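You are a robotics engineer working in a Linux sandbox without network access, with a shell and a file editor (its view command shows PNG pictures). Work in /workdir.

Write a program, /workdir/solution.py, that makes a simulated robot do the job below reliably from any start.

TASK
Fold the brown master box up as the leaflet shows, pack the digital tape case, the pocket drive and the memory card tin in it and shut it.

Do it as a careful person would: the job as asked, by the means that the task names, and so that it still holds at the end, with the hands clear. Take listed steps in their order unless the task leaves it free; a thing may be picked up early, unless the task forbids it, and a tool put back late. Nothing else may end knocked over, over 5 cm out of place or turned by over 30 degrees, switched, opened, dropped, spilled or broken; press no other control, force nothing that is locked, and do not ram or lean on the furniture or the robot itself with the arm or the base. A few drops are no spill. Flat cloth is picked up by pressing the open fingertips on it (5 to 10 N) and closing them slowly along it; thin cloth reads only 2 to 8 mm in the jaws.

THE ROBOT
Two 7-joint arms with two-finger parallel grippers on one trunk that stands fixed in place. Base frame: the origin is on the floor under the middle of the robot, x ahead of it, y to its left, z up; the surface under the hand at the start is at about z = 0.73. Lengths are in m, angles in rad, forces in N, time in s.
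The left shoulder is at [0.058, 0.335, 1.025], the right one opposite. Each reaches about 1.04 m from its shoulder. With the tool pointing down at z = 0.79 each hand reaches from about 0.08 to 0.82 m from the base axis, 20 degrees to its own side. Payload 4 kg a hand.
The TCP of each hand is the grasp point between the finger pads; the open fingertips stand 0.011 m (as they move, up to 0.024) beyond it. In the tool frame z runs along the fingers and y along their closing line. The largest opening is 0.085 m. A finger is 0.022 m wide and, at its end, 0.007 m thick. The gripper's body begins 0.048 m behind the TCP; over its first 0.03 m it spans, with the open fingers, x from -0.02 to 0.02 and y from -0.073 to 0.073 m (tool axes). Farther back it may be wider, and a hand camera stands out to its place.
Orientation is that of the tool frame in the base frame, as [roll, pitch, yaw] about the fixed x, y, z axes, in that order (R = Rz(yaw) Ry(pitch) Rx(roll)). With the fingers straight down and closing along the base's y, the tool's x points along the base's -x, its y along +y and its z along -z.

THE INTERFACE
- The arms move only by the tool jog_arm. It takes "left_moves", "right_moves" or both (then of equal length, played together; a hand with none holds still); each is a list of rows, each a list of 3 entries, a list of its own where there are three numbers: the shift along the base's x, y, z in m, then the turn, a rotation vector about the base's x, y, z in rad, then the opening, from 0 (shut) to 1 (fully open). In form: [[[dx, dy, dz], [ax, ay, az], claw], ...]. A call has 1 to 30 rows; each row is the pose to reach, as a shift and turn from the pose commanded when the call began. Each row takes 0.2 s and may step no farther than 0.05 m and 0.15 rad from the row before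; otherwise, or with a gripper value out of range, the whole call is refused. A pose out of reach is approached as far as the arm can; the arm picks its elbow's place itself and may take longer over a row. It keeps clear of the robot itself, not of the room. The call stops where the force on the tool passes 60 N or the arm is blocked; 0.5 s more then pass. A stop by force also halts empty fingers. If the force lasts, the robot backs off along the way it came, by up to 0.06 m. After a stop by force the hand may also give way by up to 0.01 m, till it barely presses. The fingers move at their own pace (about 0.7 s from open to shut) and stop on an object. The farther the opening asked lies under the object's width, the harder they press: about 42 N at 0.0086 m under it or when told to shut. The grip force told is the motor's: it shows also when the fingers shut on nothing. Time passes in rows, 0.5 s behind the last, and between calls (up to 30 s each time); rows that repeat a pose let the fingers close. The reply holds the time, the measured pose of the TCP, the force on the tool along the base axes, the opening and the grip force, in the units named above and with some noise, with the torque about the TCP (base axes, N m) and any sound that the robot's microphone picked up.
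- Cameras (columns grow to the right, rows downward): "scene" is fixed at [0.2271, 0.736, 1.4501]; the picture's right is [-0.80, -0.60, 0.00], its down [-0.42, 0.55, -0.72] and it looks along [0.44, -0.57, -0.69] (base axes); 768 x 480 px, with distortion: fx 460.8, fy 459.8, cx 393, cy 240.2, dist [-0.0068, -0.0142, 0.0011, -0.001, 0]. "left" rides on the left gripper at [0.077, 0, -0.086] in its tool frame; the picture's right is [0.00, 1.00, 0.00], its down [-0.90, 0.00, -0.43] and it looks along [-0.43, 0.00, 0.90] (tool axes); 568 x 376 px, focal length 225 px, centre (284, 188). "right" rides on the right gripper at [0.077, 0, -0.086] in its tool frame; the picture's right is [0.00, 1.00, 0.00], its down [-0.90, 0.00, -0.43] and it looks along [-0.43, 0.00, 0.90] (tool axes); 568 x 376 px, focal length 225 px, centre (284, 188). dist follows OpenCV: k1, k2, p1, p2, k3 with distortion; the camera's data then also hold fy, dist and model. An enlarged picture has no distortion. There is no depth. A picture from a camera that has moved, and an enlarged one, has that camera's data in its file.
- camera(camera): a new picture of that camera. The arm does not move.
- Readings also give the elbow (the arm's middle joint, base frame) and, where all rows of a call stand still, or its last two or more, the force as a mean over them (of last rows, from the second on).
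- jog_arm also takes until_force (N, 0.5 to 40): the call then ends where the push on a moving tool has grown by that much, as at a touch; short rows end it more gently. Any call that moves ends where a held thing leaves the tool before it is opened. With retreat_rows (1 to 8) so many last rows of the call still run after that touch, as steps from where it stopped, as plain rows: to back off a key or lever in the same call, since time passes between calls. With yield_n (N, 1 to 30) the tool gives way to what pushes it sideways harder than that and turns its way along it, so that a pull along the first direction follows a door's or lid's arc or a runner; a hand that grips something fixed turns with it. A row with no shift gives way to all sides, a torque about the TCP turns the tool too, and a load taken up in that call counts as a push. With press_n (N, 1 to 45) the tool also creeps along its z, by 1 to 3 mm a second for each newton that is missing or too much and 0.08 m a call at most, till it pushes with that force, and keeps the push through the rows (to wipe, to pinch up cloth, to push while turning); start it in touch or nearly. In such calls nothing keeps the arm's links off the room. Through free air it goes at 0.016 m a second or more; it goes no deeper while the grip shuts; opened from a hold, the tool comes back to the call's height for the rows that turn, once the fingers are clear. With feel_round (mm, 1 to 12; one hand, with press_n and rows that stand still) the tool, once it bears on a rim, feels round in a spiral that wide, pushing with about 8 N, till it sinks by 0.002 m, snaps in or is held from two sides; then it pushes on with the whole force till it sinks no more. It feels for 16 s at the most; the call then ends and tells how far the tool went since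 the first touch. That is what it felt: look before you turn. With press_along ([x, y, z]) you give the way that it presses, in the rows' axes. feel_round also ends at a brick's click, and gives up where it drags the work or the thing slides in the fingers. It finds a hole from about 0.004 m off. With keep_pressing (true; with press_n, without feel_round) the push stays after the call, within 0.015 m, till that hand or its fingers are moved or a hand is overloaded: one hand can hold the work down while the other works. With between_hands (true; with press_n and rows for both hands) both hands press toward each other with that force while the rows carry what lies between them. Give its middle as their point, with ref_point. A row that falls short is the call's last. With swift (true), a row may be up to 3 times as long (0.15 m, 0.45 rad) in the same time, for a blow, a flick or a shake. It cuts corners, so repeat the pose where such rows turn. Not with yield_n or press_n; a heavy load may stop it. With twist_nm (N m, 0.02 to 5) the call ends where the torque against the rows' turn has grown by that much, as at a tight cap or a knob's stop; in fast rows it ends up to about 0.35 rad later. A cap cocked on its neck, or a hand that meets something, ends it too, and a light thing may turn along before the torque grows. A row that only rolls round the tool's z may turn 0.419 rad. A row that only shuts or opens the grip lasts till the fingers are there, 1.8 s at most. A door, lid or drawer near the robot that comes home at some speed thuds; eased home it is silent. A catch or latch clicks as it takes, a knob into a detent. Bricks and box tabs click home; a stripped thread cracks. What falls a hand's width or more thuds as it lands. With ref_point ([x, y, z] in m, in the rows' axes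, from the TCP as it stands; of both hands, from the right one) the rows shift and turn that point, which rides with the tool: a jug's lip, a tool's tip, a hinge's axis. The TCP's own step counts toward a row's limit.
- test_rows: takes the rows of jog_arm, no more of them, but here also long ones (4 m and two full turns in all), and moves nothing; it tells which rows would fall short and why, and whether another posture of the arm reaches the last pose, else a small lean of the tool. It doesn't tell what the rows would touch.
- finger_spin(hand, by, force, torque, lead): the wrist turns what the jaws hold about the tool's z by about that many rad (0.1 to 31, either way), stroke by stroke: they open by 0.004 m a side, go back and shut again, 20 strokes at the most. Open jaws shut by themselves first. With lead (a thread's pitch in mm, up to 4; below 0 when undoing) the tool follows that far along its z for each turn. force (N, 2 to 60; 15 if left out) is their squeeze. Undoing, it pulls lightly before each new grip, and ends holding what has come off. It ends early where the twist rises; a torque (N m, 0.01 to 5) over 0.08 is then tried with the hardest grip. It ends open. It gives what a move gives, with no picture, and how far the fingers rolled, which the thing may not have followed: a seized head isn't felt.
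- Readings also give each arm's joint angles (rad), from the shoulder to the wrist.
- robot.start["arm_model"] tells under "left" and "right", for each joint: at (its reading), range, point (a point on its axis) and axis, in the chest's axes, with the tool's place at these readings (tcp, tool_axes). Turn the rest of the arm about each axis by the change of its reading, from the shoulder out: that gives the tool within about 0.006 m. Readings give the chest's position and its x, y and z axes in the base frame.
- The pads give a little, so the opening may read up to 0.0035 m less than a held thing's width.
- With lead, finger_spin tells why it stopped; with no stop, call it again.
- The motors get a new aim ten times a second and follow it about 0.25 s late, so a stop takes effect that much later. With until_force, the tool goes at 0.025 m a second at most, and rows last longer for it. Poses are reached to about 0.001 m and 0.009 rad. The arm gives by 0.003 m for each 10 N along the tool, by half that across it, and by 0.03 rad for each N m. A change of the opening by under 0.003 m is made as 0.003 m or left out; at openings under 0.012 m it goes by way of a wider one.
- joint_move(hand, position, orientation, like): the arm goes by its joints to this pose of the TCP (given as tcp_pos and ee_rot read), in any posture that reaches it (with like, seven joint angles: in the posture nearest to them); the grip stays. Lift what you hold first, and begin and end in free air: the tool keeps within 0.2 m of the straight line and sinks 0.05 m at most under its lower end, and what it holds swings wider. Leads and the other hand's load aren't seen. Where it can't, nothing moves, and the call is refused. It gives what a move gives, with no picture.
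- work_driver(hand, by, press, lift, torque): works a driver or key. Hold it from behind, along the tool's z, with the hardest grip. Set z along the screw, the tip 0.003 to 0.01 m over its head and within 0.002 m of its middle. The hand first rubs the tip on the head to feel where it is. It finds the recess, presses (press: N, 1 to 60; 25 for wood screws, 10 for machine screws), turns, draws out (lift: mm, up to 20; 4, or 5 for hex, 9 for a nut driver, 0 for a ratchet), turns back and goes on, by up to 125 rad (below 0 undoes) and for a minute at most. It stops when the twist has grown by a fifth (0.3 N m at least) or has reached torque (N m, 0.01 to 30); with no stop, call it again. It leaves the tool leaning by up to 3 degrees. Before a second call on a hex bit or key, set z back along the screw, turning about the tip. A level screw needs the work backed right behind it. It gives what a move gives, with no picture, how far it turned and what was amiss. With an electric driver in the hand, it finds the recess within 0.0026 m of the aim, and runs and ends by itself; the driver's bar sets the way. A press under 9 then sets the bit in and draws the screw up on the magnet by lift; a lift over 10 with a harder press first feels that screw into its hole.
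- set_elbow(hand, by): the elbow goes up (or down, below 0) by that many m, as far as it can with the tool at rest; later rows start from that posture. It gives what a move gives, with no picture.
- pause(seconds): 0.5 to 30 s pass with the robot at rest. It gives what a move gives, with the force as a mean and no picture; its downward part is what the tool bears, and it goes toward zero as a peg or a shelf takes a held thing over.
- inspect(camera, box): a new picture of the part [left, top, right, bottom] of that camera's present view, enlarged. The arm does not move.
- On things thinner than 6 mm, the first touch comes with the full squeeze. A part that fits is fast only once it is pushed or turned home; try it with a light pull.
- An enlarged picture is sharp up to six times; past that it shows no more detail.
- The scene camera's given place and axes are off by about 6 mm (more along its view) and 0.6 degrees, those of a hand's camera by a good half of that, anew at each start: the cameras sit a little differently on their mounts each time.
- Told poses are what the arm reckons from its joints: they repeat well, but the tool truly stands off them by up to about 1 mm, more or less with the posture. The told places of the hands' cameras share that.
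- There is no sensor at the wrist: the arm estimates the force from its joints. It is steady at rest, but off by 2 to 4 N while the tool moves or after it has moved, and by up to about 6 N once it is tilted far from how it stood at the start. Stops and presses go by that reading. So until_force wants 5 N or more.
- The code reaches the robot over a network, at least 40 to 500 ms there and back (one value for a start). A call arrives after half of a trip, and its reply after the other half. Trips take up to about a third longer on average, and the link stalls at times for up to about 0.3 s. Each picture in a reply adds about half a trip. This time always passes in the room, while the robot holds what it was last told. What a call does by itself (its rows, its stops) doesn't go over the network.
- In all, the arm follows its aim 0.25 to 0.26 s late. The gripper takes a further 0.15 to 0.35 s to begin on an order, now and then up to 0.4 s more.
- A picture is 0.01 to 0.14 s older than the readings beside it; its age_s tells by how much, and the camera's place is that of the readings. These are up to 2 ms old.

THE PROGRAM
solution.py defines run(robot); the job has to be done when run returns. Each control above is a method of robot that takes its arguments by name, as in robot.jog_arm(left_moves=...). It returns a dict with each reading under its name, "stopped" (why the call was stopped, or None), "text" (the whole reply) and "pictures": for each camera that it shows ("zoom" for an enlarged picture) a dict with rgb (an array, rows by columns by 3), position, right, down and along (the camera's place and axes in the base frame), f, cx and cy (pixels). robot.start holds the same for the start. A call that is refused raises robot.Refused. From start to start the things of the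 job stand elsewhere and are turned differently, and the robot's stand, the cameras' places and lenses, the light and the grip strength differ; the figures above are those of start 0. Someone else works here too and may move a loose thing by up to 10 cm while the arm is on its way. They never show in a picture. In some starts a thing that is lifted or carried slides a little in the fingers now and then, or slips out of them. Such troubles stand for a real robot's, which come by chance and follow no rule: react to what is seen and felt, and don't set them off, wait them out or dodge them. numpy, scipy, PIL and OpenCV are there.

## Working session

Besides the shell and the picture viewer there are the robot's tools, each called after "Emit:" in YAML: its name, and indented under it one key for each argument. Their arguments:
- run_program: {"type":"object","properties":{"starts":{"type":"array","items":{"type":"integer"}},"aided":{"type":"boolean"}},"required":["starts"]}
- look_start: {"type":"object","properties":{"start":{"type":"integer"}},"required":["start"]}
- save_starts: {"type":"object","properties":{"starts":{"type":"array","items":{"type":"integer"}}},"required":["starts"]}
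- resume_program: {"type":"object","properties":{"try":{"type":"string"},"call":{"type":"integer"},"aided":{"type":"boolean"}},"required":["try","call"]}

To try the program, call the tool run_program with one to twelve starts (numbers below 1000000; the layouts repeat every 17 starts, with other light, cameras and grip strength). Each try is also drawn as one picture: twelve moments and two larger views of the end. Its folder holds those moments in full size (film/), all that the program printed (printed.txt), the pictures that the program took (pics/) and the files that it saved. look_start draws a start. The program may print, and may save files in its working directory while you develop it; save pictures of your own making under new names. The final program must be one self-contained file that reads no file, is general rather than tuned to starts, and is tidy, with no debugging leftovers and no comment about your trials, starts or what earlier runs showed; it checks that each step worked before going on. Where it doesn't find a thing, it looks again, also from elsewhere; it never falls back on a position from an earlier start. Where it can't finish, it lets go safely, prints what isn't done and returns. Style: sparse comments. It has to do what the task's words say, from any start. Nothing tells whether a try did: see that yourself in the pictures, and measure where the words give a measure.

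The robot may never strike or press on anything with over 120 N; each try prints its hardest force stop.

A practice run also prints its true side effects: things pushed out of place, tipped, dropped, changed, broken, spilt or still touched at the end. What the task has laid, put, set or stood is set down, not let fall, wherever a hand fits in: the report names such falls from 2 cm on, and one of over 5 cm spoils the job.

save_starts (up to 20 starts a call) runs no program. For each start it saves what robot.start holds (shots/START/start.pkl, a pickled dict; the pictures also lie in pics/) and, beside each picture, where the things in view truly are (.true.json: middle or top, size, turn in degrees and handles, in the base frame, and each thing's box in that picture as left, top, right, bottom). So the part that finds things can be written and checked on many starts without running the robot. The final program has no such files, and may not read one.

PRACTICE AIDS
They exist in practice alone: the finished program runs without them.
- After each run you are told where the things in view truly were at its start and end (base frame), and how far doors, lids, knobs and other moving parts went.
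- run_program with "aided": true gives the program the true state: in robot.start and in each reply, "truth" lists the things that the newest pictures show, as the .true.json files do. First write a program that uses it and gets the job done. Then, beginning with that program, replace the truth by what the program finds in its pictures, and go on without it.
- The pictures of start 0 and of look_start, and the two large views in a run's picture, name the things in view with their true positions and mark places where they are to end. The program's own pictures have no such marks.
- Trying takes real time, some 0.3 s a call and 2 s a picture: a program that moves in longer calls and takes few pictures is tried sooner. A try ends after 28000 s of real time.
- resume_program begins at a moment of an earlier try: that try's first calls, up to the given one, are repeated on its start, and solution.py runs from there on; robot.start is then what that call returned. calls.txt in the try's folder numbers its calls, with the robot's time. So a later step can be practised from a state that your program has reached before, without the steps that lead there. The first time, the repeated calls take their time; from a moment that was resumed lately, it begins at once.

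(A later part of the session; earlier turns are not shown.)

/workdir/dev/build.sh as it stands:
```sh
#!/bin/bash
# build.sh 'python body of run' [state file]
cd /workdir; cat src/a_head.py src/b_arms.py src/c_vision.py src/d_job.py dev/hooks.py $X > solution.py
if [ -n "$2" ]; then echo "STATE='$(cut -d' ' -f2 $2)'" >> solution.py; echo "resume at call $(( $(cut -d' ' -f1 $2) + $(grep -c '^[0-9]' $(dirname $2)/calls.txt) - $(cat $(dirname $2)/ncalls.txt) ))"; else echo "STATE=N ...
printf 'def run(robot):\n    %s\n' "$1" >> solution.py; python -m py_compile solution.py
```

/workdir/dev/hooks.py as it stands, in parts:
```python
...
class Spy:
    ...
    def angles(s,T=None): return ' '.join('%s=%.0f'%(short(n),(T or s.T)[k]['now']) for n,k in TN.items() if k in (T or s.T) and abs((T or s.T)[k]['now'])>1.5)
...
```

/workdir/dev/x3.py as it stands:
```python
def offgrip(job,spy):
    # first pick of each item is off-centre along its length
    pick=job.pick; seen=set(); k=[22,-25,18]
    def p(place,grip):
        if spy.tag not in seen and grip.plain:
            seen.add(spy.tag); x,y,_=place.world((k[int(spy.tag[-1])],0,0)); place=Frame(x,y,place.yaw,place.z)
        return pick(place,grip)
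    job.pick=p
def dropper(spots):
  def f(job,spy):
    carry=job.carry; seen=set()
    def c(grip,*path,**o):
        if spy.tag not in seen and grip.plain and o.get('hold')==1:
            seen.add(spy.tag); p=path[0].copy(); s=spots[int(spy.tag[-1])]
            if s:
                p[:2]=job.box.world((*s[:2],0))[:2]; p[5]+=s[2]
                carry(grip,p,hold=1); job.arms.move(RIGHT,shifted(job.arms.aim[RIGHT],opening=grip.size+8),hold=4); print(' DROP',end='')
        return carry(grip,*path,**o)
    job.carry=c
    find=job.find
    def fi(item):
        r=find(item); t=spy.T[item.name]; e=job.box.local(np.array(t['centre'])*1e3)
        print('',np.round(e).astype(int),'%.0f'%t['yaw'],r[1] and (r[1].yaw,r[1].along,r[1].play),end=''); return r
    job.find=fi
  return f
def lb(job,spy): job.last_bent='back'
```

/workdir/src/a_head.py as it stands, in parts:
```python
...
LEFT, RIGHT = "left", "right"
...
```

```bash
cd /workdir && sed -n 421,830p src/d_job.py; cat src/e_run.py
```

```text
        def at(y, z):
            return self.box.hand((-60, y, z), 270, 0, (-15, 25))

        def pinch(opening):
            self.go(RIGHT, shifted(self.arms.aim[RIGHT], opening=opening), hold=6)

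        wanted = self.arms.clicks + 2
        self.go(LEFT, self.box.hand((-50, 40, 100), 225, 0, (0, 25)), at(-70, 95), at(-82, 68), hold=1)
        self.go(LEFT, at(-82, 48), step=2, hold=1)
        height = 48
        for _ in range(6):
            if self.arms.force(LEFT)[2] < 42 and height > 36:
                height -= 3
            self.go(LEFT, at(-82, height), step=2, hold=2)
            pinch(10)
            print(' F%.0f' % self.arms.force(LEFT)[2], end='')
            if self.arms.clicks >= wanted:
                return True
            pinch(7)
        return False

    # Step 6: rocked back by its front wall, the tray folds the back wall against the table

    def on_front_wall(self, rock, opening, depth=27.0, lift=0.0, frame=None):
        y, z = BACK_CREASE + yawed(-rock)[:2, :2] @ ((-83.3, depth) - BACK_CREASE)
        pose = (frame or self.box).hand((0, y, z + lift), 180, 9, (0, rock))
        return shifted(pose, opening=opening)

    def take_front_wall(self):
        self.hover(LEFT, lambda: self.on_front_wall(self.box.angles["base"], 36, 105), "base", "back")
        rock = self.box.angles["base"]
        self.go(LEFT, self.on_front_wall(rock, 36))
        self.go(LEFT, self.on_front_wall(rock, 5), hold=3)
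        if not 6 < self.arms.width(LEFT) < 14:
            raise Failed("the front wall can't be gripped")

    def carry_tray(self, x, y):
        goal = Box(x, y, 0, self.box.z, self.box.angles)
        ended = self.go(LEFT, self.on_front_wall(0, 5, lift=1), self.on_front_wall(0, 5, lift=1, frame=goal),
                        self.on_front_wall(0, 5, frame=goal), step=20, hold=1, carrying=True)
        if ended is None:
            self.box = goal
        return ended is None

    def rock(self, *angles, lift=0.0):
        path = [self.on_front_wall(angle, 5, lift=lift) for angle in np.linspace(*angles)[1:]]
        return self.go(LEFT, *path, hold=1, carrying=True) is None and self.arms.width(LEFT) > 6

    def leave_front_wall(self):
        """Lets go, and sees whether the tray or the lid lies on the table."""
        self.go(LEFT, shifted(self.arms.aim[LEFT], opening=36), hold=3)
        self.go(LEFT, shifted(self.arms.aim[LEFT], -90 * tool_axes(self.arms.aim[LEFT])[:, 2]), hold=1)
        self.go(LEFT, self.box.hand((0, 20, 190), 180, 36, (0, 20)), hold=1)
        shapes = [dict(base=base, back=back) for angle in (3, 18, 33, 45) for base, back in ((angle, 0), (0, angle))]
        self.look(LEFT, creases=("base", "back"), shapes=shapes)
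        down = min("base", "back", key=self.box.angles.get)
        self.box.angles[down] = 0.0

    def raise_back(self):
        self.go(RIGHT, self.box.hand((0, -330, 200), 0, 0, (0, -15)))
        self.go(LEFT, self.box.hand((0, 0, 190), 215, 36))
        for _ in range(4):
            self.take_front_wall()
            start = self.box.angles["base"]
            if (self.rock(start, 0, 8) and self.carry_tray(*self.free_place(90, 45)) and self.rock(0, 87, 21, lift=-1.5)):
                self.arms.wait(6)
                self.rock(87, 37, 12)
            self.leave_front_wall()
            if self.box.angles["base"] > 27:
                return
        raise Failed("the back wall doesn't stay folded")

    # Step 7

    def fold_lid_flaps(self):
        self.go(LEFT, self.box.hand((0, 200, 260), 200, 40, (0, 25)), self.box.hand((0, 350, 200), 270, 40))
        self.go(RIGHT, self.box.hand((0, -150, 260), 0, 0, (0, -35)), self.box.hand((0, 100, 200), 0, 0, (0, -35)))
        self.hold(RIGHT, (0, 185, CARD), 0, (0, -35), 30, creases=("base",))
        for name, lean in zip(WINGS, (6, 20)):
            self.crease(LEFT, name, (0, 250), 158, 172, 87, yaw=270, length=46, end_opening=30, end_lean=lean)
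        self.go(LEFT, self.box.hand((0, 330, 130), 225, 50))
        self.crease(LEFT, "flap", (0, 0), 100, 115, 42, yaw=180, length=46.3, seconds=1, end_lean=30)
        self.release(RIGHT, 200)
        self.go(RIGHT, self.box.hand((0, -100, 260), 0, 0, (0, -35)), self.box.hand((0, -330, 220), 0))

    def lower_tray(self):
        self.go(LEFT, self.box.hand((0, 200, 220), 180, 36, (0, 20)))
        for _ in range(4):
            place = self.free_place(90, 45)
            astray = self.box.distance(Frame(*place, 0)) > 35 or abs(self.box.yaw) > 10
            if self.box.angles["base"] == 0 and not astray:
                break
            self.take_front_wall()
            if self.rock(self.box.angles["base"], 0, 8) and astray:
                self.carry_tray(*place)
            self.leave_front_wall()
        else:
            raise Failed("the tray can't be set down")
        self.last_bent = "back"
        self.go(LEFT, self.box.hand((0, 60, 250), 180), self.box.hand((0, 330, 260), 180),
                self.box.hand((0, 400, 230), 180, 0, (0, 15)))

    # Packing

    def look_around(self, *views):
        """Pictures from above these places and headings."""
        self.go(RIGHT, raised(RIGHT, self.arms.aim[RIGHT], max(0, TABLE_Z + 170 - self.arms.aim[RIGHT][2])))
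        pictures = []
        for x, y, yaw in views:
            self.go(RIGHT, self.reaching(RIGHT, Frame(x, y, 0), (0, 0, 240), yaw, FULL_OPENING), hold=1)
            pictures += [self.take(RIGHT), self.take("scene")]
        return pictures

    def table_views(self, further=False):
        near, far = self.edge + 110, min(self.edge + 270, 660)
        return [(near, -160, 0), (far, -300, -90)] if further else [(near, -60, -90), (far, -130, -90)]

    def search(self, further):
        """Looks for all items, in the box and on the table to its right."""
        x, y = self.box.x, self.box.y
        views = [(x + 30, y - 30, 0), (x, y - 30, -45)] if further else [(x, y - 50, -90), (x - 20, y - 20, -135)]
        pictures = self.look_around(*views, *self.table_views(further))
        within = (GRID[..., 0] > self.edge) & (np.linalg.norm(GRID - SHOULDER[RIGHT][:2], axis=-1) < 980)
        for item in ITEMS:
            place, quality = search_item(pictures[::2] + pictures[-1:], item, within)
            print(' s%.2f' % quality, end='')
            self.places[item] = place if quality > 0.42 else None

    def find(self, item):
        """Brings the right hand over the item. Returns its place and how to grip it."""
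        for attempt in range(6):
            if not self.places.get(item):
                self.search(attempt % 2)
            place = self.places.pop(item)
            if place is None:
                continue
            grip = self.choose_grip(item, place)
            view = grip.pose(place, FULL_OPENING) if grip else self.reaching(RIGHT, place, (0, 0, 0), -place.yaw, 85)
            self.go(RIGHT, raised(RIGHT, view, 105), hold=1)
            picture = self.take(RIGHT)
            for other, near in (self.places | {item: place}).items():
                if near and place.distance(near) < 130:
                    seen, quality = refine_item(picture, other, near)
                    if other is item: print('  %s q%.2f' % (item.name[:4], quality), end='')
                    if quality > 0.45:
                        self.places[other] = seen
            seen = self.places.get(item)
            if seen and place.distance(seen) < 25 and abs(seen.yaw - place.yaw) < 15:
                return seen, self.choose_grip(item, seen)
        raise Failed(f"the {item.name} isn't to be seen")

    def over_tray(self, place, margin=0):
        return (np.abs(self.box.local(place.world((0, 0, 0)))[:2]) < np.add((96, 86), margin)).all()

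    def choose_grip(self, item, place):
        def has_room(grip):
            pose = grip.pose(place, grip.opening)
            knuckles = rectangle(40, grip.opening + 63) + (finger_reach(grip.opening) - 50) * EZ
            x, y, _ = self.box.local(pose[:3] + knuckles @ tool_axes(pose).T).T
            if self.over_tray(place):
                between_ears = (np.abs(x) < 34) & (y < 135)
                return ((np.abs(x) < 95) & (y > -79) & ((y < 84) | between_ears)).all() and not crowded(grip)
            return (y < -90).all() or (x < -101).all() or (x > 101).all()

        def crowded(grip):
            tips = place.world(grip.fingertips())
            on_back_wall = self.over_tray(place) and self.box.local(tips)[:, 1].max() > 94
            return on_back_wall or any((np.abs(near.local(tips)[:, :2]) < (other.length / 2, other.width / 2)).all(1).any()
                                       for other, near in self.places.items() if near and other is not item)

        grips = [Grip(item, yaw, along, across, play) for yaw in (0, 90, 180, 270)
                 for along in range(-9, 37, 3) for across in (0, -3, 3, -6, 6) for play in (20, 10)]
        grips.sort(key=lambda grip: grip.cost(place) + 100 * crowded(grip))
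        return next((grip for grip in grips if has_room(grip)
                     and in_reach(RIGHT, shifted(grip.pose(place, grip.opening), 30 * EZ))), None)

    def pick(self, place, grip):
        pose = grip.pose(place, grip.opening)
        self.go(RIGHT, raised(RIGHT, pose, 80), shifted(pose, 30 * EZ), hold=1)
        self.go(RIGHT, shifted(pose, -12 * EZ), until_force=5)
        touch = self.arms.aim[RIGHT]
        if touch[2] - pose[2] < 13 + grip.overhang():
            self.go(RIGHT, shifted(touch, 4 * EZ))
            self.go(RIGHT, shifted(touch, 4 * EZ, grip.size - 6), hold=3)
            self.loaded = abs(self.arms.width(RIGHT) - grip.size) < 4
        return self.loaded and self.carry(grip, raised(RIGHT, self.arms.aim[RIGHT], 72))

    def carry(self, grip, *path, **options):
        path = [shifted(pose, opening=grip.size - 6) for pose in path]
        ended = self.go(RIGHT, *path, carrying=True, **options)
        self.loaded = self.arms.width(RIGHT) > grip.size - 4 and ended != "slip"
        return self.loaded

    def off_centre(self, item, place, pose):
        """How far the held item lies off the middle of the fingers, which at pose would have it at place."""
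        x, y, z = place.world((0, 0, 0)) + self.arms.aim[RIGHT][:3] - pose[:3]
        seen, quality = refine_item(self.take(RIGHT), item, Frame(x, y, place.yaw, z - 4))
        forward, sideways, _ = (seen.x - x, seen.y - y, 0) @ yawed(pose[5])
        print(' o%.0f,%.0f q%.2f' % (forward, sideways, quality), end='')
        believed = quality > 0.2 and abs(sideways) < 6 and 8 < abs(forward) < 45
        return yawed(pose[5]) @ (forward * believed, 0, 0)

    def put(self, item, grip, target):
        """Sets the held item down at target(), which may follow the box. Returns that place, or None if it slips."""
        def low():
            place, options = target(), []
            for half in (0, 180):
                turned = Frame(place.x, place.y, place.yaw + half, place.z)
                for extra in range(0, 31, 2):
                    pose = grip.pose(turned, grip.size, extra)
                    if in_reach(RIGHT, shifted(pose, 50 * EZ)):
                        break
                options.append((grip.cost(turned) + 3 * extra + abs(pose[5] - self.arms.aim[RIGHT][5]) / 30, pose))
            return min(options, key=lambda option: option[0])[1]

        for _ in range(4):
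            if not self.carry(grip, raised(RIGHT, low(), 80), hold=1):
                return None
            if self.look(RIGHT) > 15:
                continue
            pose = shifted(low(), -self.off_centre(item, target(), low()))
            if not (self.carry(grip, raised(RIGHT, pose, 80), hold=1)
                    and self.carry(grip, shifted(pose, 50 * EZ), shifted(pose, 24 * EZ), until_force=12)):
                return None
            if self.arms.aim[RIGHT][2] < pose[2] + 30:
                if not self.carry(grip, shifted(pose, -8 * EZ), until_force=5):
                    return None
                self.loaded = False
                return target()
        raise Failed(f"the {item.name} can't be set down")

    def let_go(self, opening):
        self.go(RIGHT, shifted(self.arms.aim[RIGHT], opening=opening), hold=3)
        height = TABLE_Z + 115 - self.arms.aim[RIGHT][2]
        if height > 0:
            self.go(RIGHT, raised(RIGHT, self.arms.aim[RIGHT], height / 2), raised(RIGHT, self.arms.aim[RIGHT], height), step=30)

    def spare_place(self, place):
        """A bare spot of the table within easy reach."""
        room = room_in(bare_table(self.look_around(*self.table_views())))
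        easy = np.abs(np.linalg.norm(GRID - SHOULDER[RIGHT][:2], axis=-1) - 520) < 170
        score = 20 * np.minimum(room * easy, 80) - np.linalg.norm(GRID - (place.x, place.y), axis=-1)
        spot = np.unravel_index(np.argmax(score), score.shape)
        if room[spot] < 55:
            raise Failed("there is no room to take a new grip")
        return Frame(*GRID[spot], place.yaw)

    def slide_item(self, item, place, goal):
        """Slides and turns an item, with both fingertips on its top."""
        twist = wrapped(goal.yaw - place.yaw, 180)
        yaw = wrapped(place.yaw + twist / 2, 180) - 90 - twist / 2
        start, end = (self.reaching(RIGHT, Frame(at.x, at.y, 0), (0, 0, CARD + ITEM_HEIGHT), heading, item.length - 40)
                      for at, heading in ((place, yaw), (goal, yaw + twist)))
        self.go(RIGHT, raised(RIGHT, start, 80), shifted(start, 50 * EZ), hold=2)
        self.go(RIGHT, shifted(start, -15 * EZ), until_force=5)
        press = (self.arms.aim[RIGHT][2] - start[2] - 4) * EZ
        self.go(RIGHT, shifted(start, press), shifted(end, press), step=6, hold=1)
        self.arms.settle(RIGHT)
        self.let_go(end[6])
        self.places[item] = Frame(goal.x, goal.y, place.yaw + twist / 2, place.z)

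    def pack(self, item):
        def slot():
            return Frame(*self.box.world((*item.slot, 0))[:2], self.box.yaw + item.heading, TABLE_Z + CARD)

        spare, set_down = None, None
        for tries in range(10):
            place, grip = self.find(item)
            corners = self.box.local(place.world(rectangle(item.length, item.width)))[:, :2]
            inside = (corners > (-86, -74)).all() and (corners < (86, 84)).all()
            if inside and (set_down and place.distance(slot()) < 10 or tries > 6):
                return
            if self.over_tray(place) and not (grip and grip.plain):
                self.slide_item(item, place, slot())
            elif grip is None and self.over_tray(place, 80):
                away = np.array([place.x - self.box.x, place.y - self.box.y]) * 30 / place.distance(self.box)
                self.slide_item(item, place, Frame(*(away + (place.x, place.y)), place.yaw))
            elif grip is None:
                raise Failed(f"the {item.name} can't be reached")
            elif not grip.plain and spare is None:
                spare = self.spare_place(place)
            else:
                set_down = self.pick(place, grip) and self.put(item, grip, slot if grip.plain else lambda: spare)
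                self.places[item] = set_down or place
                self.let_go(min(grip.size + 7, FULL_OPENING) if set_down else grip.opening)
        raise Failed(f"the {item.name} doesn't stay in the box")

    # Step 8: one finger of the left hand rides on the lid, the other backs the box; the right tucks the flap in

    def lid_angle(self):
        """How far the lid has come over, from 0 (flat on the table) to 180 (shut)."""
        return self.box.angles["back"] + self.box.angles["lid"]

    def close_lid(self):
        def left(point, lean, opening):
            return self.box.hand((0, *point), 180, opening, (0, lean), (0, -1))

        def riding(angle):
            crease = BACK_CREASE + 54 * unit(np.interp(angle, (0, 33, 60, 90, 120, 135), (0, 33, 56, 78, 88, 90)))
            lean, opening = np.interp(angle, (90, 140), (42, 30)), np.interp(angle, (60, 110), (0, FULL_OPENING))
            along, outward, up, back = unit(angle), unit(angle - 90), unit(90 - lean), unit(180 - lean)
            if angle < 90 - lean:
                return left(crease + 162 * along + 1.5 * outward - 13 * back - 22 * up, lean, opening)
            proud = min((y * back + z * up) @ outward for y, z in ((0, 0), (7, 0), (13, 6)))
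            distance = np.interp(angle, (90, 130, 150, 160, 180), (140, 95, 85, 78, 73))
            return left(crease + distance * along + (1.5 - proud) * outward, lean, opening)

        def right(y, z):
            return self.box.hand((0, *((y, z) - 7 * unit(42))), 0, 0, (0, -42))

        def on_flap(angle):
            return right(*((86.5, 55.5) + 161 * unit(160) + 38 * unit(160 + angle) + 1.5 * unit(70 + angle)))

        self.go(RIGHT, self.box.hand((0, -190, 170), -20, 0, (0, -25)))
        if self.lid_angle() < 125:
            self.hold(RIGHT, (0, -71, WALL_TOP + 5), 0, (0, -42), 30, inward=0, creases=("back",))
        if self.lid_angle() < 48:
            self.hover(LEFT, lambda: left((340, 200), 42, 0), "back")
            under = riding(max(self.lid_angle(), 8))
            self.go(LEFT, *(shifted(under, yawed(self.box.yaw) @ (0, y, -3)) for y in (37, 9)))
            start = self.lid_angle() + 5
        else:
            start = min(self.lid_angle(), 160) - 12
            self.go(LEFT, shifted(riding(start), -90 * tool_axes(riding(start))[:, 2]), riding(start))
        pause = max(start + 5, 135)
        self.go(LEFT, *map(riding, [*np.arange(start, pause, 5), pause]), hold=1)
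        if self.holding:
            self.release(RIGHT, 15, 30)
        self.go(RIGHT, right(-145, 85), step=20)
        self.go(LEFT, *map(riding, np.linspace(pause, 160, 6)), hold=1)
        self.go(RIGHT, right(-135, 115), hold=1)
        self.box.angles.update(back=87, lid=73)
        if self.look(RIGHT, creases=("back", "lid", "flap")) > 3:
            self.go(LEFT, riding(160), step=5, hold=1)
        self.go(RIGHT, on_flap(35), *map(on_flap, range(45, 112, 6)), step=10, hold=1)
        self.arms.move_both({LEFT: [riding(166), riding(171), riding(176)],
                             RIGHT: [right(-65, 71.5), right(-67, 70), right(-69, 70)]}, step=3, hold=1)
        self.go(RIGHT, right(-95, 80), right(-155, 115), step=15)
        self.go(LEFT, riding(182), step=3, hold=1)
        self.arms.wait(2)
        self.go(LEFT, shifted(riding(182), yawed(self.box.yaw) @ (0, 8, 12)), step=5)
        self.go(LEFT, shifted(riding(182), yawed(self.box.yaw) @ (0, 130, 150)))

    def see_lid(self):
        self.go(RIGHT, self.box.hand((0, -190, 130), 0, 0, (0, -35)), hold=1)
        self.arms.wait(5)
        shapes = [dict(back=back, lid=lid, flap=flap) for back, lid, flap in (
            (88, 92, 87), (88, 76, 95), (88, 76, 60), (88, 60, 55), (86, 45, 55), (78, 35, 55), (60, 25, 55), (33, 0, 52))]
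        self.look(RIGHT, creases=("back", "lid"), shapes=shapes)
        print('  lid %.0f+%.0f' % (self.box.angles["back"], self.box.angles["lid"]), end='')

    def shut(self):
        for _ in range(3):
            self.close_lid()
            self.see_lid()
            if self.lid_angle() > 175:
                return
        raise Failed("the lid doesn't stay shut")

    # When a step goes wrong

    def clear(self):
        """Sets down what is carried, lets go, and takes both hands up and apart."""
        arms = self.arms
        for hand in self.holding:
            if arms.width(hand) < 3:
                arms.move(hand, shifted(arms.aim[hand], 35 * EZ), step=20)
        self.holding.clear()
        if self.loaded:
            arms.settle(RIGHT)
            arms.move(RIGHT, shifted(arms.aim[RIGHT], (TABLE_Z - arms.aim[RIGHT][2]) * EZ), until_force=5, carrying=True)
            self.loaded = False
        for hand in (RIGHT, LEFT):
            arms.settle(hand)
            if arms.aim[hand][2] < TABLE_Z + 110:
                arms.move(hand, shifted(arms.aim[hand], opening=min(arms.width(hand) + 10, FULL_OPENING)), hold=3)
                arms.move(hand, shifted(arms.aim[hand], -60 * tool_axes(arms.aim[hand])[:, 2]), step=20)
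            arms.move(hand, raised(hand, arms.aim[hand], max(0, TABLE_Z + 230 - arms.aim[hand][2])))
        if self.box:
            middle = Frame(np.clip(self.box.x, 450, 560), np.clip(self.box.y, 50, 200), 0)
            arms.move(RIGHT, middle.hand((0, -230, 210), 0, FULL_OPENING, (0, -20)))
            arms.move(LEFT, middle.hand((0, 230, 230), 200, FULL_OPENING, (0, 15)), hold=1)

    def attempt(self, step):
        for tries_left in (3, 2, 1, 0):
            try:
                if tries_left < 3 and self.box:
                    self.look(LEFT)
                    if not self.box.angles["front"]:
                        self.lay_out()
                return step()
            except Failed as trouble:
                print("Trouble:", trouble)
                if not tries_left:
                    raise
                self.clear()


def label(name):
    return {"side": "side wall", "wing": "lid's wing", "flap": "lid's flap"}.get(
        name if isinstance(name, str) else name[0], "ear")


def run(robot):
    job = Job(robot)
    steps = [("find the blank", job.survey), ("lay the blank out", job.lay_out),
             ("raise the side walls", job.raise_sides), ("turn the ears in", job.turn_ears),
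             ("lift the front wall's edge", job.lift_front), ("roll the front wall over and lock it", job.roll_front),
             ("raise the back wall", job.raise_back), ("fold the lid's wings and flap", job.fold_lid_flaps),
             ("set the tray down", job.lower_tray),
             *((f"pack the {item.name}", lambda item=item: job.pack(item)) for item in ITEMS),
             ("shut the lid", job.shut)]
    try:
        while steps:
            job.attempt(steps[0][1])
            steps.pop(0)
    except (Failed, robot.Refused) as trouble:
        print(f"Stopped, as {trouble}. Not done: {', '.join(name for name, _ in steps)}.")
    else:
        print("The box is folded, packed and shut.")
    try:
        job.clear()
    except robot.Refused as trouble:
        print(f"The hands can't be parked: {trouble}")
```

Emit:
resume_program:
  try: "071_start23"
  call: 466
  aided: true

```text
start 23: the program ran to its end; ended at 842 s after 38 calls; force stops 0; side effects: mb tin was dropped, not set down; memory card tin was let fall 7 cm into its place; picture: runs/072_start23/film.png
truly, at the start (base frame, m): brown master box middle [0.66, 0.211, 0.731], turned 20.0 degrees; digital tape case middle [0.524, -0.097, 0.747], turned 88.0 degrees; brown master box inside top [0.66, 0.213, 0.733], turned 20.0 degrees; pocket drive middle [0.612, -0.1, 0.747], turned 88.0 degrees; memory card tin middle [0.7, -0.103, 0.747], turned 88.0 degrees; brown master box left back ear middle [0.506, 0.275, 0.731], turned to 0.0 degrees (shut 90.0, open 0.0); brown master box back wall middle [0.622, 0.318, 0.731], turned to -0.0 degrees (shut 90.0, open 0.0); brown master box left side middle [0.545, 0.169, 0.731], turned to 0.0 degrees (shut 90.0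, open 0.0); brown master box left lid wing middle [0.478, 0.384, 0.731], turned to 0.0 degrees (shut 90.0, open 0.0); brown master box lid middle [0.585, 0.419, 0.731], turned to 0.0 degrees (shut 90.0, open 0.0); brown master box right back ear middle [0.738, 0.359, 0.731], turned to 0.0 degrees (shut 90.0, open 0.0); brown master box right lid wing middle [0.689, 0.461, 0.731], turned to 0.0 degrees (shut 90.0, open 0.0); brown master box right side middle [0.776, 0.253, 0.731], turned to 0.0 degrees (shut 90.0, open 0.0); brown master box left front ear middle [0.583, 0.063, 0.731], turned to -0.0 degrees (shut 90.0, open 0.0); brown master box front wall middle [0.699, 0.105, 0.731], turned to -0.0 degrees (shut 90.0, open 0.0); brown master box lid flap middle [0.549, 0.516, 0.731], turned to 0.0 degrees (shut 90.0, open 0.0)
truly, at the end (base frame, m): brown master box wall top middle [0.544, 0.005, 0.784], turned to 92.5 degrees (shut 90.0, open 0.0); masters board middle [0.613, -0.1, 0.734], turned 88.0 degrees; brown master box front wall middle [0.544, 0.001, 0.758], turned to 89.5 degrees (shut 90.0, open 0.0); brown master box inner wall middle [0.544, 0.008, 0.758], turned to 86.8 degrees (shut 90.0, open 0.0); brown master box lid flap middle [0.544, 0.013, 0.761], turned to 86.9 degrees (shut 90.0, open 0.0); brown master box back wall middle [0.544, 0.176, 0.758], turned to 87.6 degrees (shut 90.0, open 0.0); brown master box lid middle [0.544, 0.095, 0.784], turned to 92.9 degrees (shut 90.0, open 0.0); brown master box left lid wing middle [0.452, 0.092, 0.763], turned to 89.7 degrees (shut 90.0, open 0.0); brown master box right lid wing middle [0.636, 0.092, 0.763], turned to 90.5 degrees (shut 90.0, open 0.0); brown master box left side middle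 [0.448, 0.088, 0.758], turned to 89.7 degrees (shut 90.0, open 0.0); brown master box right side middle [0.641, 0.088, 0.758], turned to 89.7 degrees (shut 90.0, open 0.0); yellow choir t-shirt middle [0.83, -0.354, 0.763], its own corners (two of the hem, then the upper outer ends) [[0.764, -0.357, 0.731], [0.82, -0.359, 0.731], [0.858, -0.453, 0.731], [0.772, -0.276, 0.736]], the middle of its top edge [0.912, -0.36, 0.732], 20% lying open
truly, parts that move: brown master box left back ear turns from 90 (shut) to 0 (open) degrees: 0 at the start, 0 to 90 on the way, 90 at the end; brown master box back wall turns from 90 (shut) to 0 (open) degrees: -0 at the start, -0 to 90.5 on the way, 87.6 at the end; brown master box left side turns from 90 (shut) to 0 (open) degrees: 0 at the start, 0 to 89.7 on the way, 89.7 at the end; brown master box left lid wing turns from 90 (shut) to 0 (open) degrees: 0 at the start, 0 to 90.1 on the way, 89.7 at the end; brown master box lid turns from 90 (shut) to 0 (open) degrees: 0 at the start, -1.5 to 92.9 on the way, 92.9 at the end; brown master box right back ear turns from 90 (shut) to 0 (open) degrees: 0 at the start, 0 to 90 on the way, 89.5 at the end; brown master box right lid wing turns from 90 (shut) to 0 (open) degrees: 0 at the start, 0 to 91 on the way, 90.5 at the end; brown master box right side turns from 90 (shut) to 0 (open) degrees: 0 at the start, 0 to 89.7 on the way, 89.7 at the end
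  lid 88+91 [12] c31 F13 543,88,0.1;END FW=90 WT=92 IW=87 BW=88 L=93 LF=87 LS=90 LLW=90 LBE=90 RS=90 RLW=90 RFE=90 RBE=90
```

```bash
cd /workdir && cp -r src keep/src_072 && cat dev/hooks.py && dev/build.sh 'job,spy=drive(robot,STEPS[12:],STATE)' runs/065_start23/state_pack2.txt
```

```text
import pickle, traceback, time
np.set_printoptions(precision=1, suppress=True, linewidth=200)
TN={'front':'front wall','top':'wall top','inner':'inner wall','back':'back wall','lid':'lid','flap':'lid flap'}
for sx,a in ((-1,'left'),(1,'right')):
    TN['side',sx]=a+' side'; TN['wing',sx]=a+' lid wing'
    for sy,b in ((-1,'front'),(1,'back')): TN['ear',sx,sy]=f'{a} {b} ear'
def short(n): return ''.join(w[0] for w in TN[n].split()).upper()
class Spy:
    def __init__(s,robot):
        s.r=robot; s.start=robot.start; s.Refused=robot.Refused; s.log=[]; s.T={}; s.calls=0; s.job=None; s.tag=''; s.peak=0
        s.eat(robot.start)
    def eat(s,r):
        s.last={t['name'].replace('brown master box ',''):t for t in r.get('truth',[])}; s.T.update(s.last)
    def __getattr__(s,k):
        f=getattr(s.r,k)
        def g(**a):
            r=f(**a); s.calls+=1
            if k=='camera':
                s.eat(r); import inspect
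                s.log.append(dict(call=s.calls,tag=s.tag,fn=[x.function for x in inspect.stack()[2:6]],camera=a['camera'],data=r['pictures'][a['camera']],truth=s.last,box=s.job and s.job.box and dict(vars(s.job.box),angles=dict(s.job.box.angles)),errors={k:v.copy() for k,v in s.job.errors.items()} if s.job else None))
            elif k!='test_rows':
                s.peak=max(s.peak,*[np.linalg.norm(r[h+'_force']) for h in SHOULDER if h not in s.job.holding],0)
                ex={k:v for k,v in r.items() if 'reach' in k or k=='heard'}
                if ex or (r['stopped'] and 'as was asked' not in r['stopped']): print(' !',s.calls,'LT' if 'left the tool' in (r['stopped'] or '') else (r['stopped'] or '')[:90],str(ex.get('heard',ex or ''))[:110],end='')
            return r
        return g
    def angles(s,T=None): return ' '.join('%s=%.0f'%(short(n),(T or s.T)[k]['now']) for n,k in TN.items() if k in (T or s.T) and abs((T or s.T)[k]['now'])>1.5)
STEPS=['survey','lay_out','raise_sides','turn_ears','lift_front','roll_front','raise_back','fold_lid_flaps','lower_tray','pack0','pack1','pack2','shut']
def drive(robot,steps,state=None,truth_angles=False,final=True):
    spy=Spy(robot); job=spy.job=Job(spy)
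    if state:
        d=pickle.loads(bytes.fromhex(state)); aim=d.pop('aim'); box=d.pop('box'); pl=d.pop('places',[None]*3); vars(job).update(d); job.places={i:q and Frame(*q) for i,q in zip(ITEMS,pl)}; job.box=Box(box['x'],box['y'],box['yaw'],box['z'],box['angles']); job.arms.aim=aim; job.arms.offset={h:job.errors[h][6:]*(1,1,0) for h in SHOULDER}
        if 'room' in d: job.room=cv2.imdecode(d['room'],0).astype(np.float32)
    plain=job.measure
    def measure(hand,name,*a,**k):
        v=plain(hand,name,*a,**k); spy.log[-3]['measure']=name; t=spy.T.get(TN.get(name),{}).get('now')
        if name=='inner' and t is not None: t=round(t+spy.T['wall top']['now'],1)
        print(' %s %.0f/%.0f'%(short(name),v,t if t is not None else -99),end='')
        if truth_angles and t is not None: job.box.angles[name]=v=t
        return v
    job.measure=measure
    try:
        for st in steps:
            spy.tag=st if isinstance(st,str) else 'f'; spy.peak=0
            if callable(st): st(job,spy); continue
            job.attempt((lambda: job.pack(ITEMS[int(st[-1])])) if st[:4]=='pack' else getattr(job,st))
            job.arms.wait(0.5)
            b=job.box; t=spy.T.get('brown master box')
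            print(f" [{STEPS.index(st)}] c{spy.calls} F{spy.peak:.0f}",f"{b.x:.0f},{b.y:.0f},{b.yaw:.1f}" if st in ('lay_out','lower_tray','shut') else '',end=';')
            d={k:v for k,v in vars(job).items() if k in ('errors','floor','holding','edge')}; d['places']=[q and (q.x,q.y,q.yaw,q.z) for q in map(job.places.get,ITEMS)]; d['aim']=dict(job.arms.aim); d['box']=dict(vars(b)); d['room']=cv2.imencode('.png',np.minimum(job.room,80).astype(np.uint8))[1]
            open(f'state_{st}.txt','w').write(f'{spy.calls} '+pickle.dumps(d).hex())
    except Exception as e:
        print('FAILED in',spy.tag,'call',spy.calls,repr(e)); print([(f.name,f.lineno) for f in traceback.extract_tb(e.__traceback__)[2:]])
    if final:
        if steps[-1]=='shut': job.clear()
        for c in ('scene','left','right'): spy.camera(camera=c)
        print('END',spy.angles())
    pickle.dump(spy.log,open('log.pkl','wb')); open('ncalls.txt','w').write(str(spy.calls))
    return job,spy
def trace(job,spy,cam='scene',keys=('back','lid','flap')):
    plain=job.arms.move_both
    def mb(paths,**k):
        r=plain(paths,**k); a=job.arms
        spy.camera(camera=cam); t=spy.T.get('brown master box')
        s=' '.join('%s %s F%s'%(h[0],np.round(job.box.local(a.pose(h)[:3]-0)),np.round(a.force(h))) for h in paths)
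        print(spy.calls,s.replace('.',''),'box %.0f %.0f %.0f'%(t['centre'][0]*1e3,t['centre'][1]*1e3,t['yaw']),' '.join('%s=%.0f'%(short(n),spy.T[TN[n]]['now']) for n in keys if TN[n] in spy.T),r or '')
        return r
    job.arms.move_both=mb
resume at call 330
```

View /workdir/start0/pics/000_scene.png

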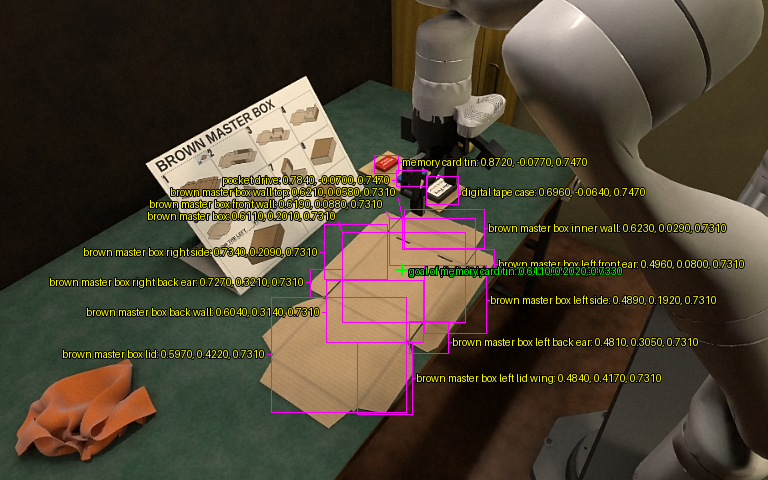

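Emit:
resume_program:
  try: "065_start23"
  call: 330
  aided: true

```text
start 23: the program ran to its end; ended at 609 s after 39 calls; force stops 0; side effects: none; picture: runs/073_start23/film.png
truly, at the start (base frame, m): brown master box middle [0.66, 0.211, 0.731], turned 20.0 degrees; digital tape case middle [0.524, -0.097, 0.747], turned 88.0 degrees; brown master box inside top [0.66, 0.213, 0.733], turned 20.0 degrees; pocket drive middle [0.612, -0.1, 0.747], turned 88.0 degrees; memory card tin middle [0.7, -0.103, 0.747], turned 88.0 degrees; brown master box left back ear middle [0.506, 0.275, 0.731], turned to 0.0 degrees (shut 90.0, open 0.0); brown master box back wall middle [0.622, 0.318, 0.731], turned to -0.0 degrees (shut 90.0, open 0.0); brown master box left side middle [0.545, 0.169, 0.731], turned to 0.0 degrees (shut 90.0, open 0.0); brown master box left lid wing middle [0.478, 0.384, 0.731], turned to 0.0 degrees (shut 90.0, open 0.0); brown master box lid middle [0.585, 0.419, 0.731], turned to 0.0 degrees (shut 90.0, open 0.0); brown master box right back ear middle [0.738, 0.359, 0.731], turned to 0.0 degrees (shut 90.0, open 0.0); brown master box right lid wing middle [0.689, 0.461, 0.731], turned to 0.0 degrees (shut 90.0, open 0.0); brown master box right side middle [0.776, 0.253, 0.731], turned to 0.0 degrees (shut 90.0, open 0.0); brown master box left front ear middle [0.583, 0.063, 0.731], turned to -0.0 degrees (shut 90.0, open 0.0); brown master box front wall middle [0.699, 0.105, 0.731], turned to -0.0 degrees (shut 90.0, open 0.0); brown master box lid flap middle [0.549, 0.516, 0.731], turned to 0.0 degrees (shut 90.0, open 0.0)
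truly, at the end (base frame, m): brown master box wall top middle [0.54, 0.005, 0.785], turned to 89.8 degrees (shut 90.0, open 0.0); masters board middle [0.612, -0.1, 0.734], turned 88.0 degrees; brown master box front wall middle [0.54, 0.002, 0.758], turned to 89.5 degrees (shut 90.0, open 0.0); brown master box inner wall middle [0.54, 0.009, 0.758], turned to 89.4 degrees (shut 90.0, open 0.0); brown master box lid flap middle [0.54, 0.013, 0.761], turned to 87.0 degrees (shut 90.0, open 0.0); brown master box back wall middle [0.542, 0.176, 0.758], turned to 87.6 degrees (shut 90.0, open 0.0); brown master box lid middle [0.541, 0.096, 0.784], turned to 92.8 degrees (shut 90.0, open 0.0); brown master box right lid wing middle [0.633, 0.091, 0.763], turned to 90.7 degrees (shut 90.0, open 0.0); brown master box left lid wing middle [0.449, 0.094, 0.763], turned to 89.9 degrees (shut 90.0, open 0.0); brown master box right side middle [0.638, 0.087, 0.758], turned to 89.4 degrees (shut 90.0, open 0.0); brown master box left side middle [0.444, 0.09, 0.758], turned to 89.4 degrees (shut 90.0, open 0.0); yellow choir t-shirt middle [0.83, -0.354, 0.763], its own corners (two of the hem, then the upper outer ends) [[0.764, -0.357, 0.731], [0.82, -0.359, 0.731], [0.858, -0.453, 0.731], [0.772, -0.276, 0.736]], the middle of its top edge [0.912, -0.36, 0.732], 20% lying open
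truly, parts that move: brown master box left back ear turns from 90 (shut) to 0 (open) degrees: 0 at the start, 0 to 90 on the way, 90 at the end; brown master box back wall turns from 90 (shut) to 0 (open) degrees: -0 at the start, -0 to 90.5 on the way, 87.6 at the end; brown master box left side turns from 90 (shut) to 0 (open) degrees: 0 at the start, 0 to 89.4 on the way, 89.4 at the end; brown master box left lid wing turns from 90 (shut) to 0 (open) degrees: 0 at the start, 0 to 90.1 on the way, 89.9 at the end; brown master box lid turns from 90 (shut) to 0 (open) degrees: 0 at the start, -1.1 to 92.8 on the way, 92.8 at the end; brown master box right back ear turns from 90 (shut) to 0 (open) degrees: 0 at the start, 0 to 90 on the way, 89.5 at the end; brown master box right lid wing turns from 90 (shut) to 0 (open) degrees: 0 at the start, 0 to 91 on the way, 90.7 at the end; brown master box right side turns from 90 (shut) to 0 (open) degrees: 0 at the start, 0 to 89.4 on the way, 89.4 at the end
  lid 87+91 [12] c32 F13 540,88,-0.7;END FW=90 WT=90 IW=89 BW=88 L=93 LF=87 LS=89 LLW=90 LBE=90 RS=89 RLW=91 RFE=90 RBE=90
```

```bash
cd /workdir && ls runs | tail -5 && diff -rq src keep/src_072; cat dev/ed.py; cat >> dev/x3.py <<'EOF'
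def notuck(limit):
  def f(job,spy):
    # first close: the flap is pushed in only to `limit`
    go=job.go; close=job.close_lid; n=[0]
    def g(hand,*path,**o):
        if n[0]==1 and hand==RIGHT and len(path)==13 and o.get('step')==10:
            path=path[:limit]; n.append(1)
        return go(hand,*path,**o)
    mb=job.arms.move_both
    def m(paths,**o):
        if n[0]==1 and len(paths)==2 and len(n)>1: paths={LEFT:paths[LEFT]}
        return mb(paths,**o)
    def c():
        n[0]+=1; close(); spy.camera(camera='scene'); print(' <',spy.angles(),'>',end='')
    job.go=g; job.close_lid=c; job.arms.move_both=m
  return f
EOF
X=dev/x3.py dev/build.sh 'job,spy=drive(robot,[notuck(7)]+STEPS[12:],STATE)' runs/065_start23/state_pack2.txt
```

```text
069_start23
070_start23
071_start23
072_start23
073_start23
class Ed:
    def __init__(s,f): s.p=f'/workdir/src/{f}.py' if '/' not in f else f; s.s=open(s.p).read()
    def rep(s,a,b):
        assert a in s.s,a
        s.s=s.s.replace(a,b); return s
    def between(s,a,b,new):
        i=s.s.index(a); j=s.s.index(b,i); s.s=s.s[:i]+new+s.s[j:]; return s
    def save(s): open(s.p,'w').write(s.s)
resume at call 330
```

Emit:
resume_program:
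  try: "065_start23"
  call: 330
  aided: true

```text
start 23: the program ran to its end; ended at 645 s after 78 calls; force stops 0; side effects: none; picture: runs/074_start23/film.png
truly, at the start (base frame, m): brown master box middle [0.66, 0.211, 0.731], turned 20.0 degrees; digital tape case middle [0.524, -0.097, 0.747], turned 88.0 degrees; brown master box inside top [0.66, 0.213, 0.733], turned 20.0 degrees; pocket drive middle [0.612, -0.1, 0.747], turned 88.0 degrees; memory card tin middle [0.7, -0.103, 0.747], turned 88.0 degrees; brown master box left back ear middle [0.506, 0.275, 0.731], turned to 0.0 degrees (shut 90.0, open 0.0); brown master box back wall middle [0.622, 0.318, 0.731], turned to -0.0 degrees (shut 90.0, open 0.0); brown master box left side middle [0.545, 0.169, 0.731], turned to 0.0 degrees (shut 90.0, open 0.0); brown master box left lid wing middle [0.478, 0.384, 0.731], turned to 0.0 degrees (shut 90.0, open 0.0); brown master box lid middle [0.585, 0.419, 0.731], turned to 0.0 degrees (shut 90.0, open 0.0); brown master box right back ear middle [0.738, 0.359, 0.731], turned to 0.0 degrees (shut 90.0, open 0.0); brown master box right lid wing middle [0.689, 0.461, 0.731], turned to 0.0 degrees (shut 90.0, open 0.0); brown master box right side middle [0.776, 0.253, 0.731], turned to 0.0 degrees (shut 90.0, open 0.0); brown master box left front ear middle [0.583, 0.063, 0.731], turned to -0.0 degrees (shut 90.0, open 0.0); brown master box front wall middle [0.699, 0.105, 0.731], turned to -0.0 degrees (shut 90.0, open 0.0); brown master box lid flap middle [0.549, 0.516, 0.731], turned to 0.0 degrees (shut 90.0, open 0.0)
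truly, at the end (base frame, m): brown master box middle [0.536, 0.033, 0.731], turned 1.0 degrees; digital tape case middle [0.535, 0.079, 0.741], turned -168.0 degrees; brown master box inside top [0.536, 0.034, 0.733], turned 1.0 degrees; pocket drive middle [0.504, 0.0, 0.741], turned 93.0 degrees; memory card tin middle [0.573, 0.015, 0.741], turned 91.0 degrees; brown master box wall top middle [0.537, -0.051, 0.785], turned to 90.4 degrees (shut 90.0, open 0.0); brown master box front wall middle [0.537, -0.054, 0.758], turned to 89.5 degrees (shut 90.0, open 0.0); brown master box inner wall middle [0.537, -0.047, 0.758], turned to 88.8 degrees (shut 90.0, open 0.0); brown master box lid middle [0.535, 0.132, 0.852], turned to 52.3 degrees (shut 90.0, open 0.0); brown master box lid flap middle [0.536, 0.094, 0.944], turned to 42.0 degrees (shut 90.0, open 0.0); masters board middle [0.615, -0.115, 0.734], turned 91.0 degrees; brown master box right lid wing middle [0.628, 0.112, 0.851], turned to 87.0 degrees (shut 90.0, open 0.0); brown master box left lid wing middle [0.442, 0.11, 0.851], turned to 86.5 degrees (shut 90.0, open 0.0); brown master box right side middle [0.633, 0.034, 0.758], turned to 89.2 degrees (shut 90.0, open 0.0); brown master box left side middle [0.439, 0.032, 0.758], turned to 89.2 degrees (shut 90.0, open 0.0); brown master box back wall middle [0.535, 0.136, 0.752], turned to 51.8 degrees (shut 90.0, open 0.0)
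truly, parts that move: brown master box left back ear turns from 90 (shut) to 0 (open) degrees: 0 at the start, 0 to 104 on the way, 86.7 at the end; brown master box back wall turns from 90 (shut) to 0 (open) degrees: -0 at the start, -0 to 90.5 on the way, 51.8 at the end; brown master box left side turns from 90 (shut) to 0 (open) degrees: 0 at the start, 0 to 89.5 on the way, 89.2 at the end; brown master box left lid wing turns from 90 (shut) to 0 (open) degrees: 0 at the start, 0 to 90.1 on the way, 86.5 at the end; brown master box lid turns from 90 (shut) to 0 (open) degrees: 0 at the start, -1.1 to 86.4 on the way, 52.3 at the end; brown master box right back ear turns from 90 (shut) to 0 (open) degrees: 0 at the start, 0 to 105.8 on the way, 86.7 at the end; brown master box right lid wing turns from 90 (shut) to 0 (open) degrees: 0 at the start, 0 to 91 on the way, 87 at the end; brown master box right side turns from 90 (shut) to 0 (open) degrees: 0 at the start, 0 to 89.5 on the way, 89.2 at the end
 < FW=90 WT=90 IW=89 BW=51 L=52 LF=42 LS=90 LLW=90 LBE=87 RS=90 RLW=91 RFE=90 RBE=87 >  lid 52+51Trouble: the box can't be made out
Trouble: the box can't be made out
Trouble: the box can't be made out
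Trouble: the box can't be made out
FAILED in shut call 71 Failed("the box can't be made out")
[('look', 643)]
END FW=90 WT=90 IW=89 BW=52 L=52 LF=42 LS=89 LLW=86 LBE=100 RS=89 RLW=87 RFE=90 RBE=101
```

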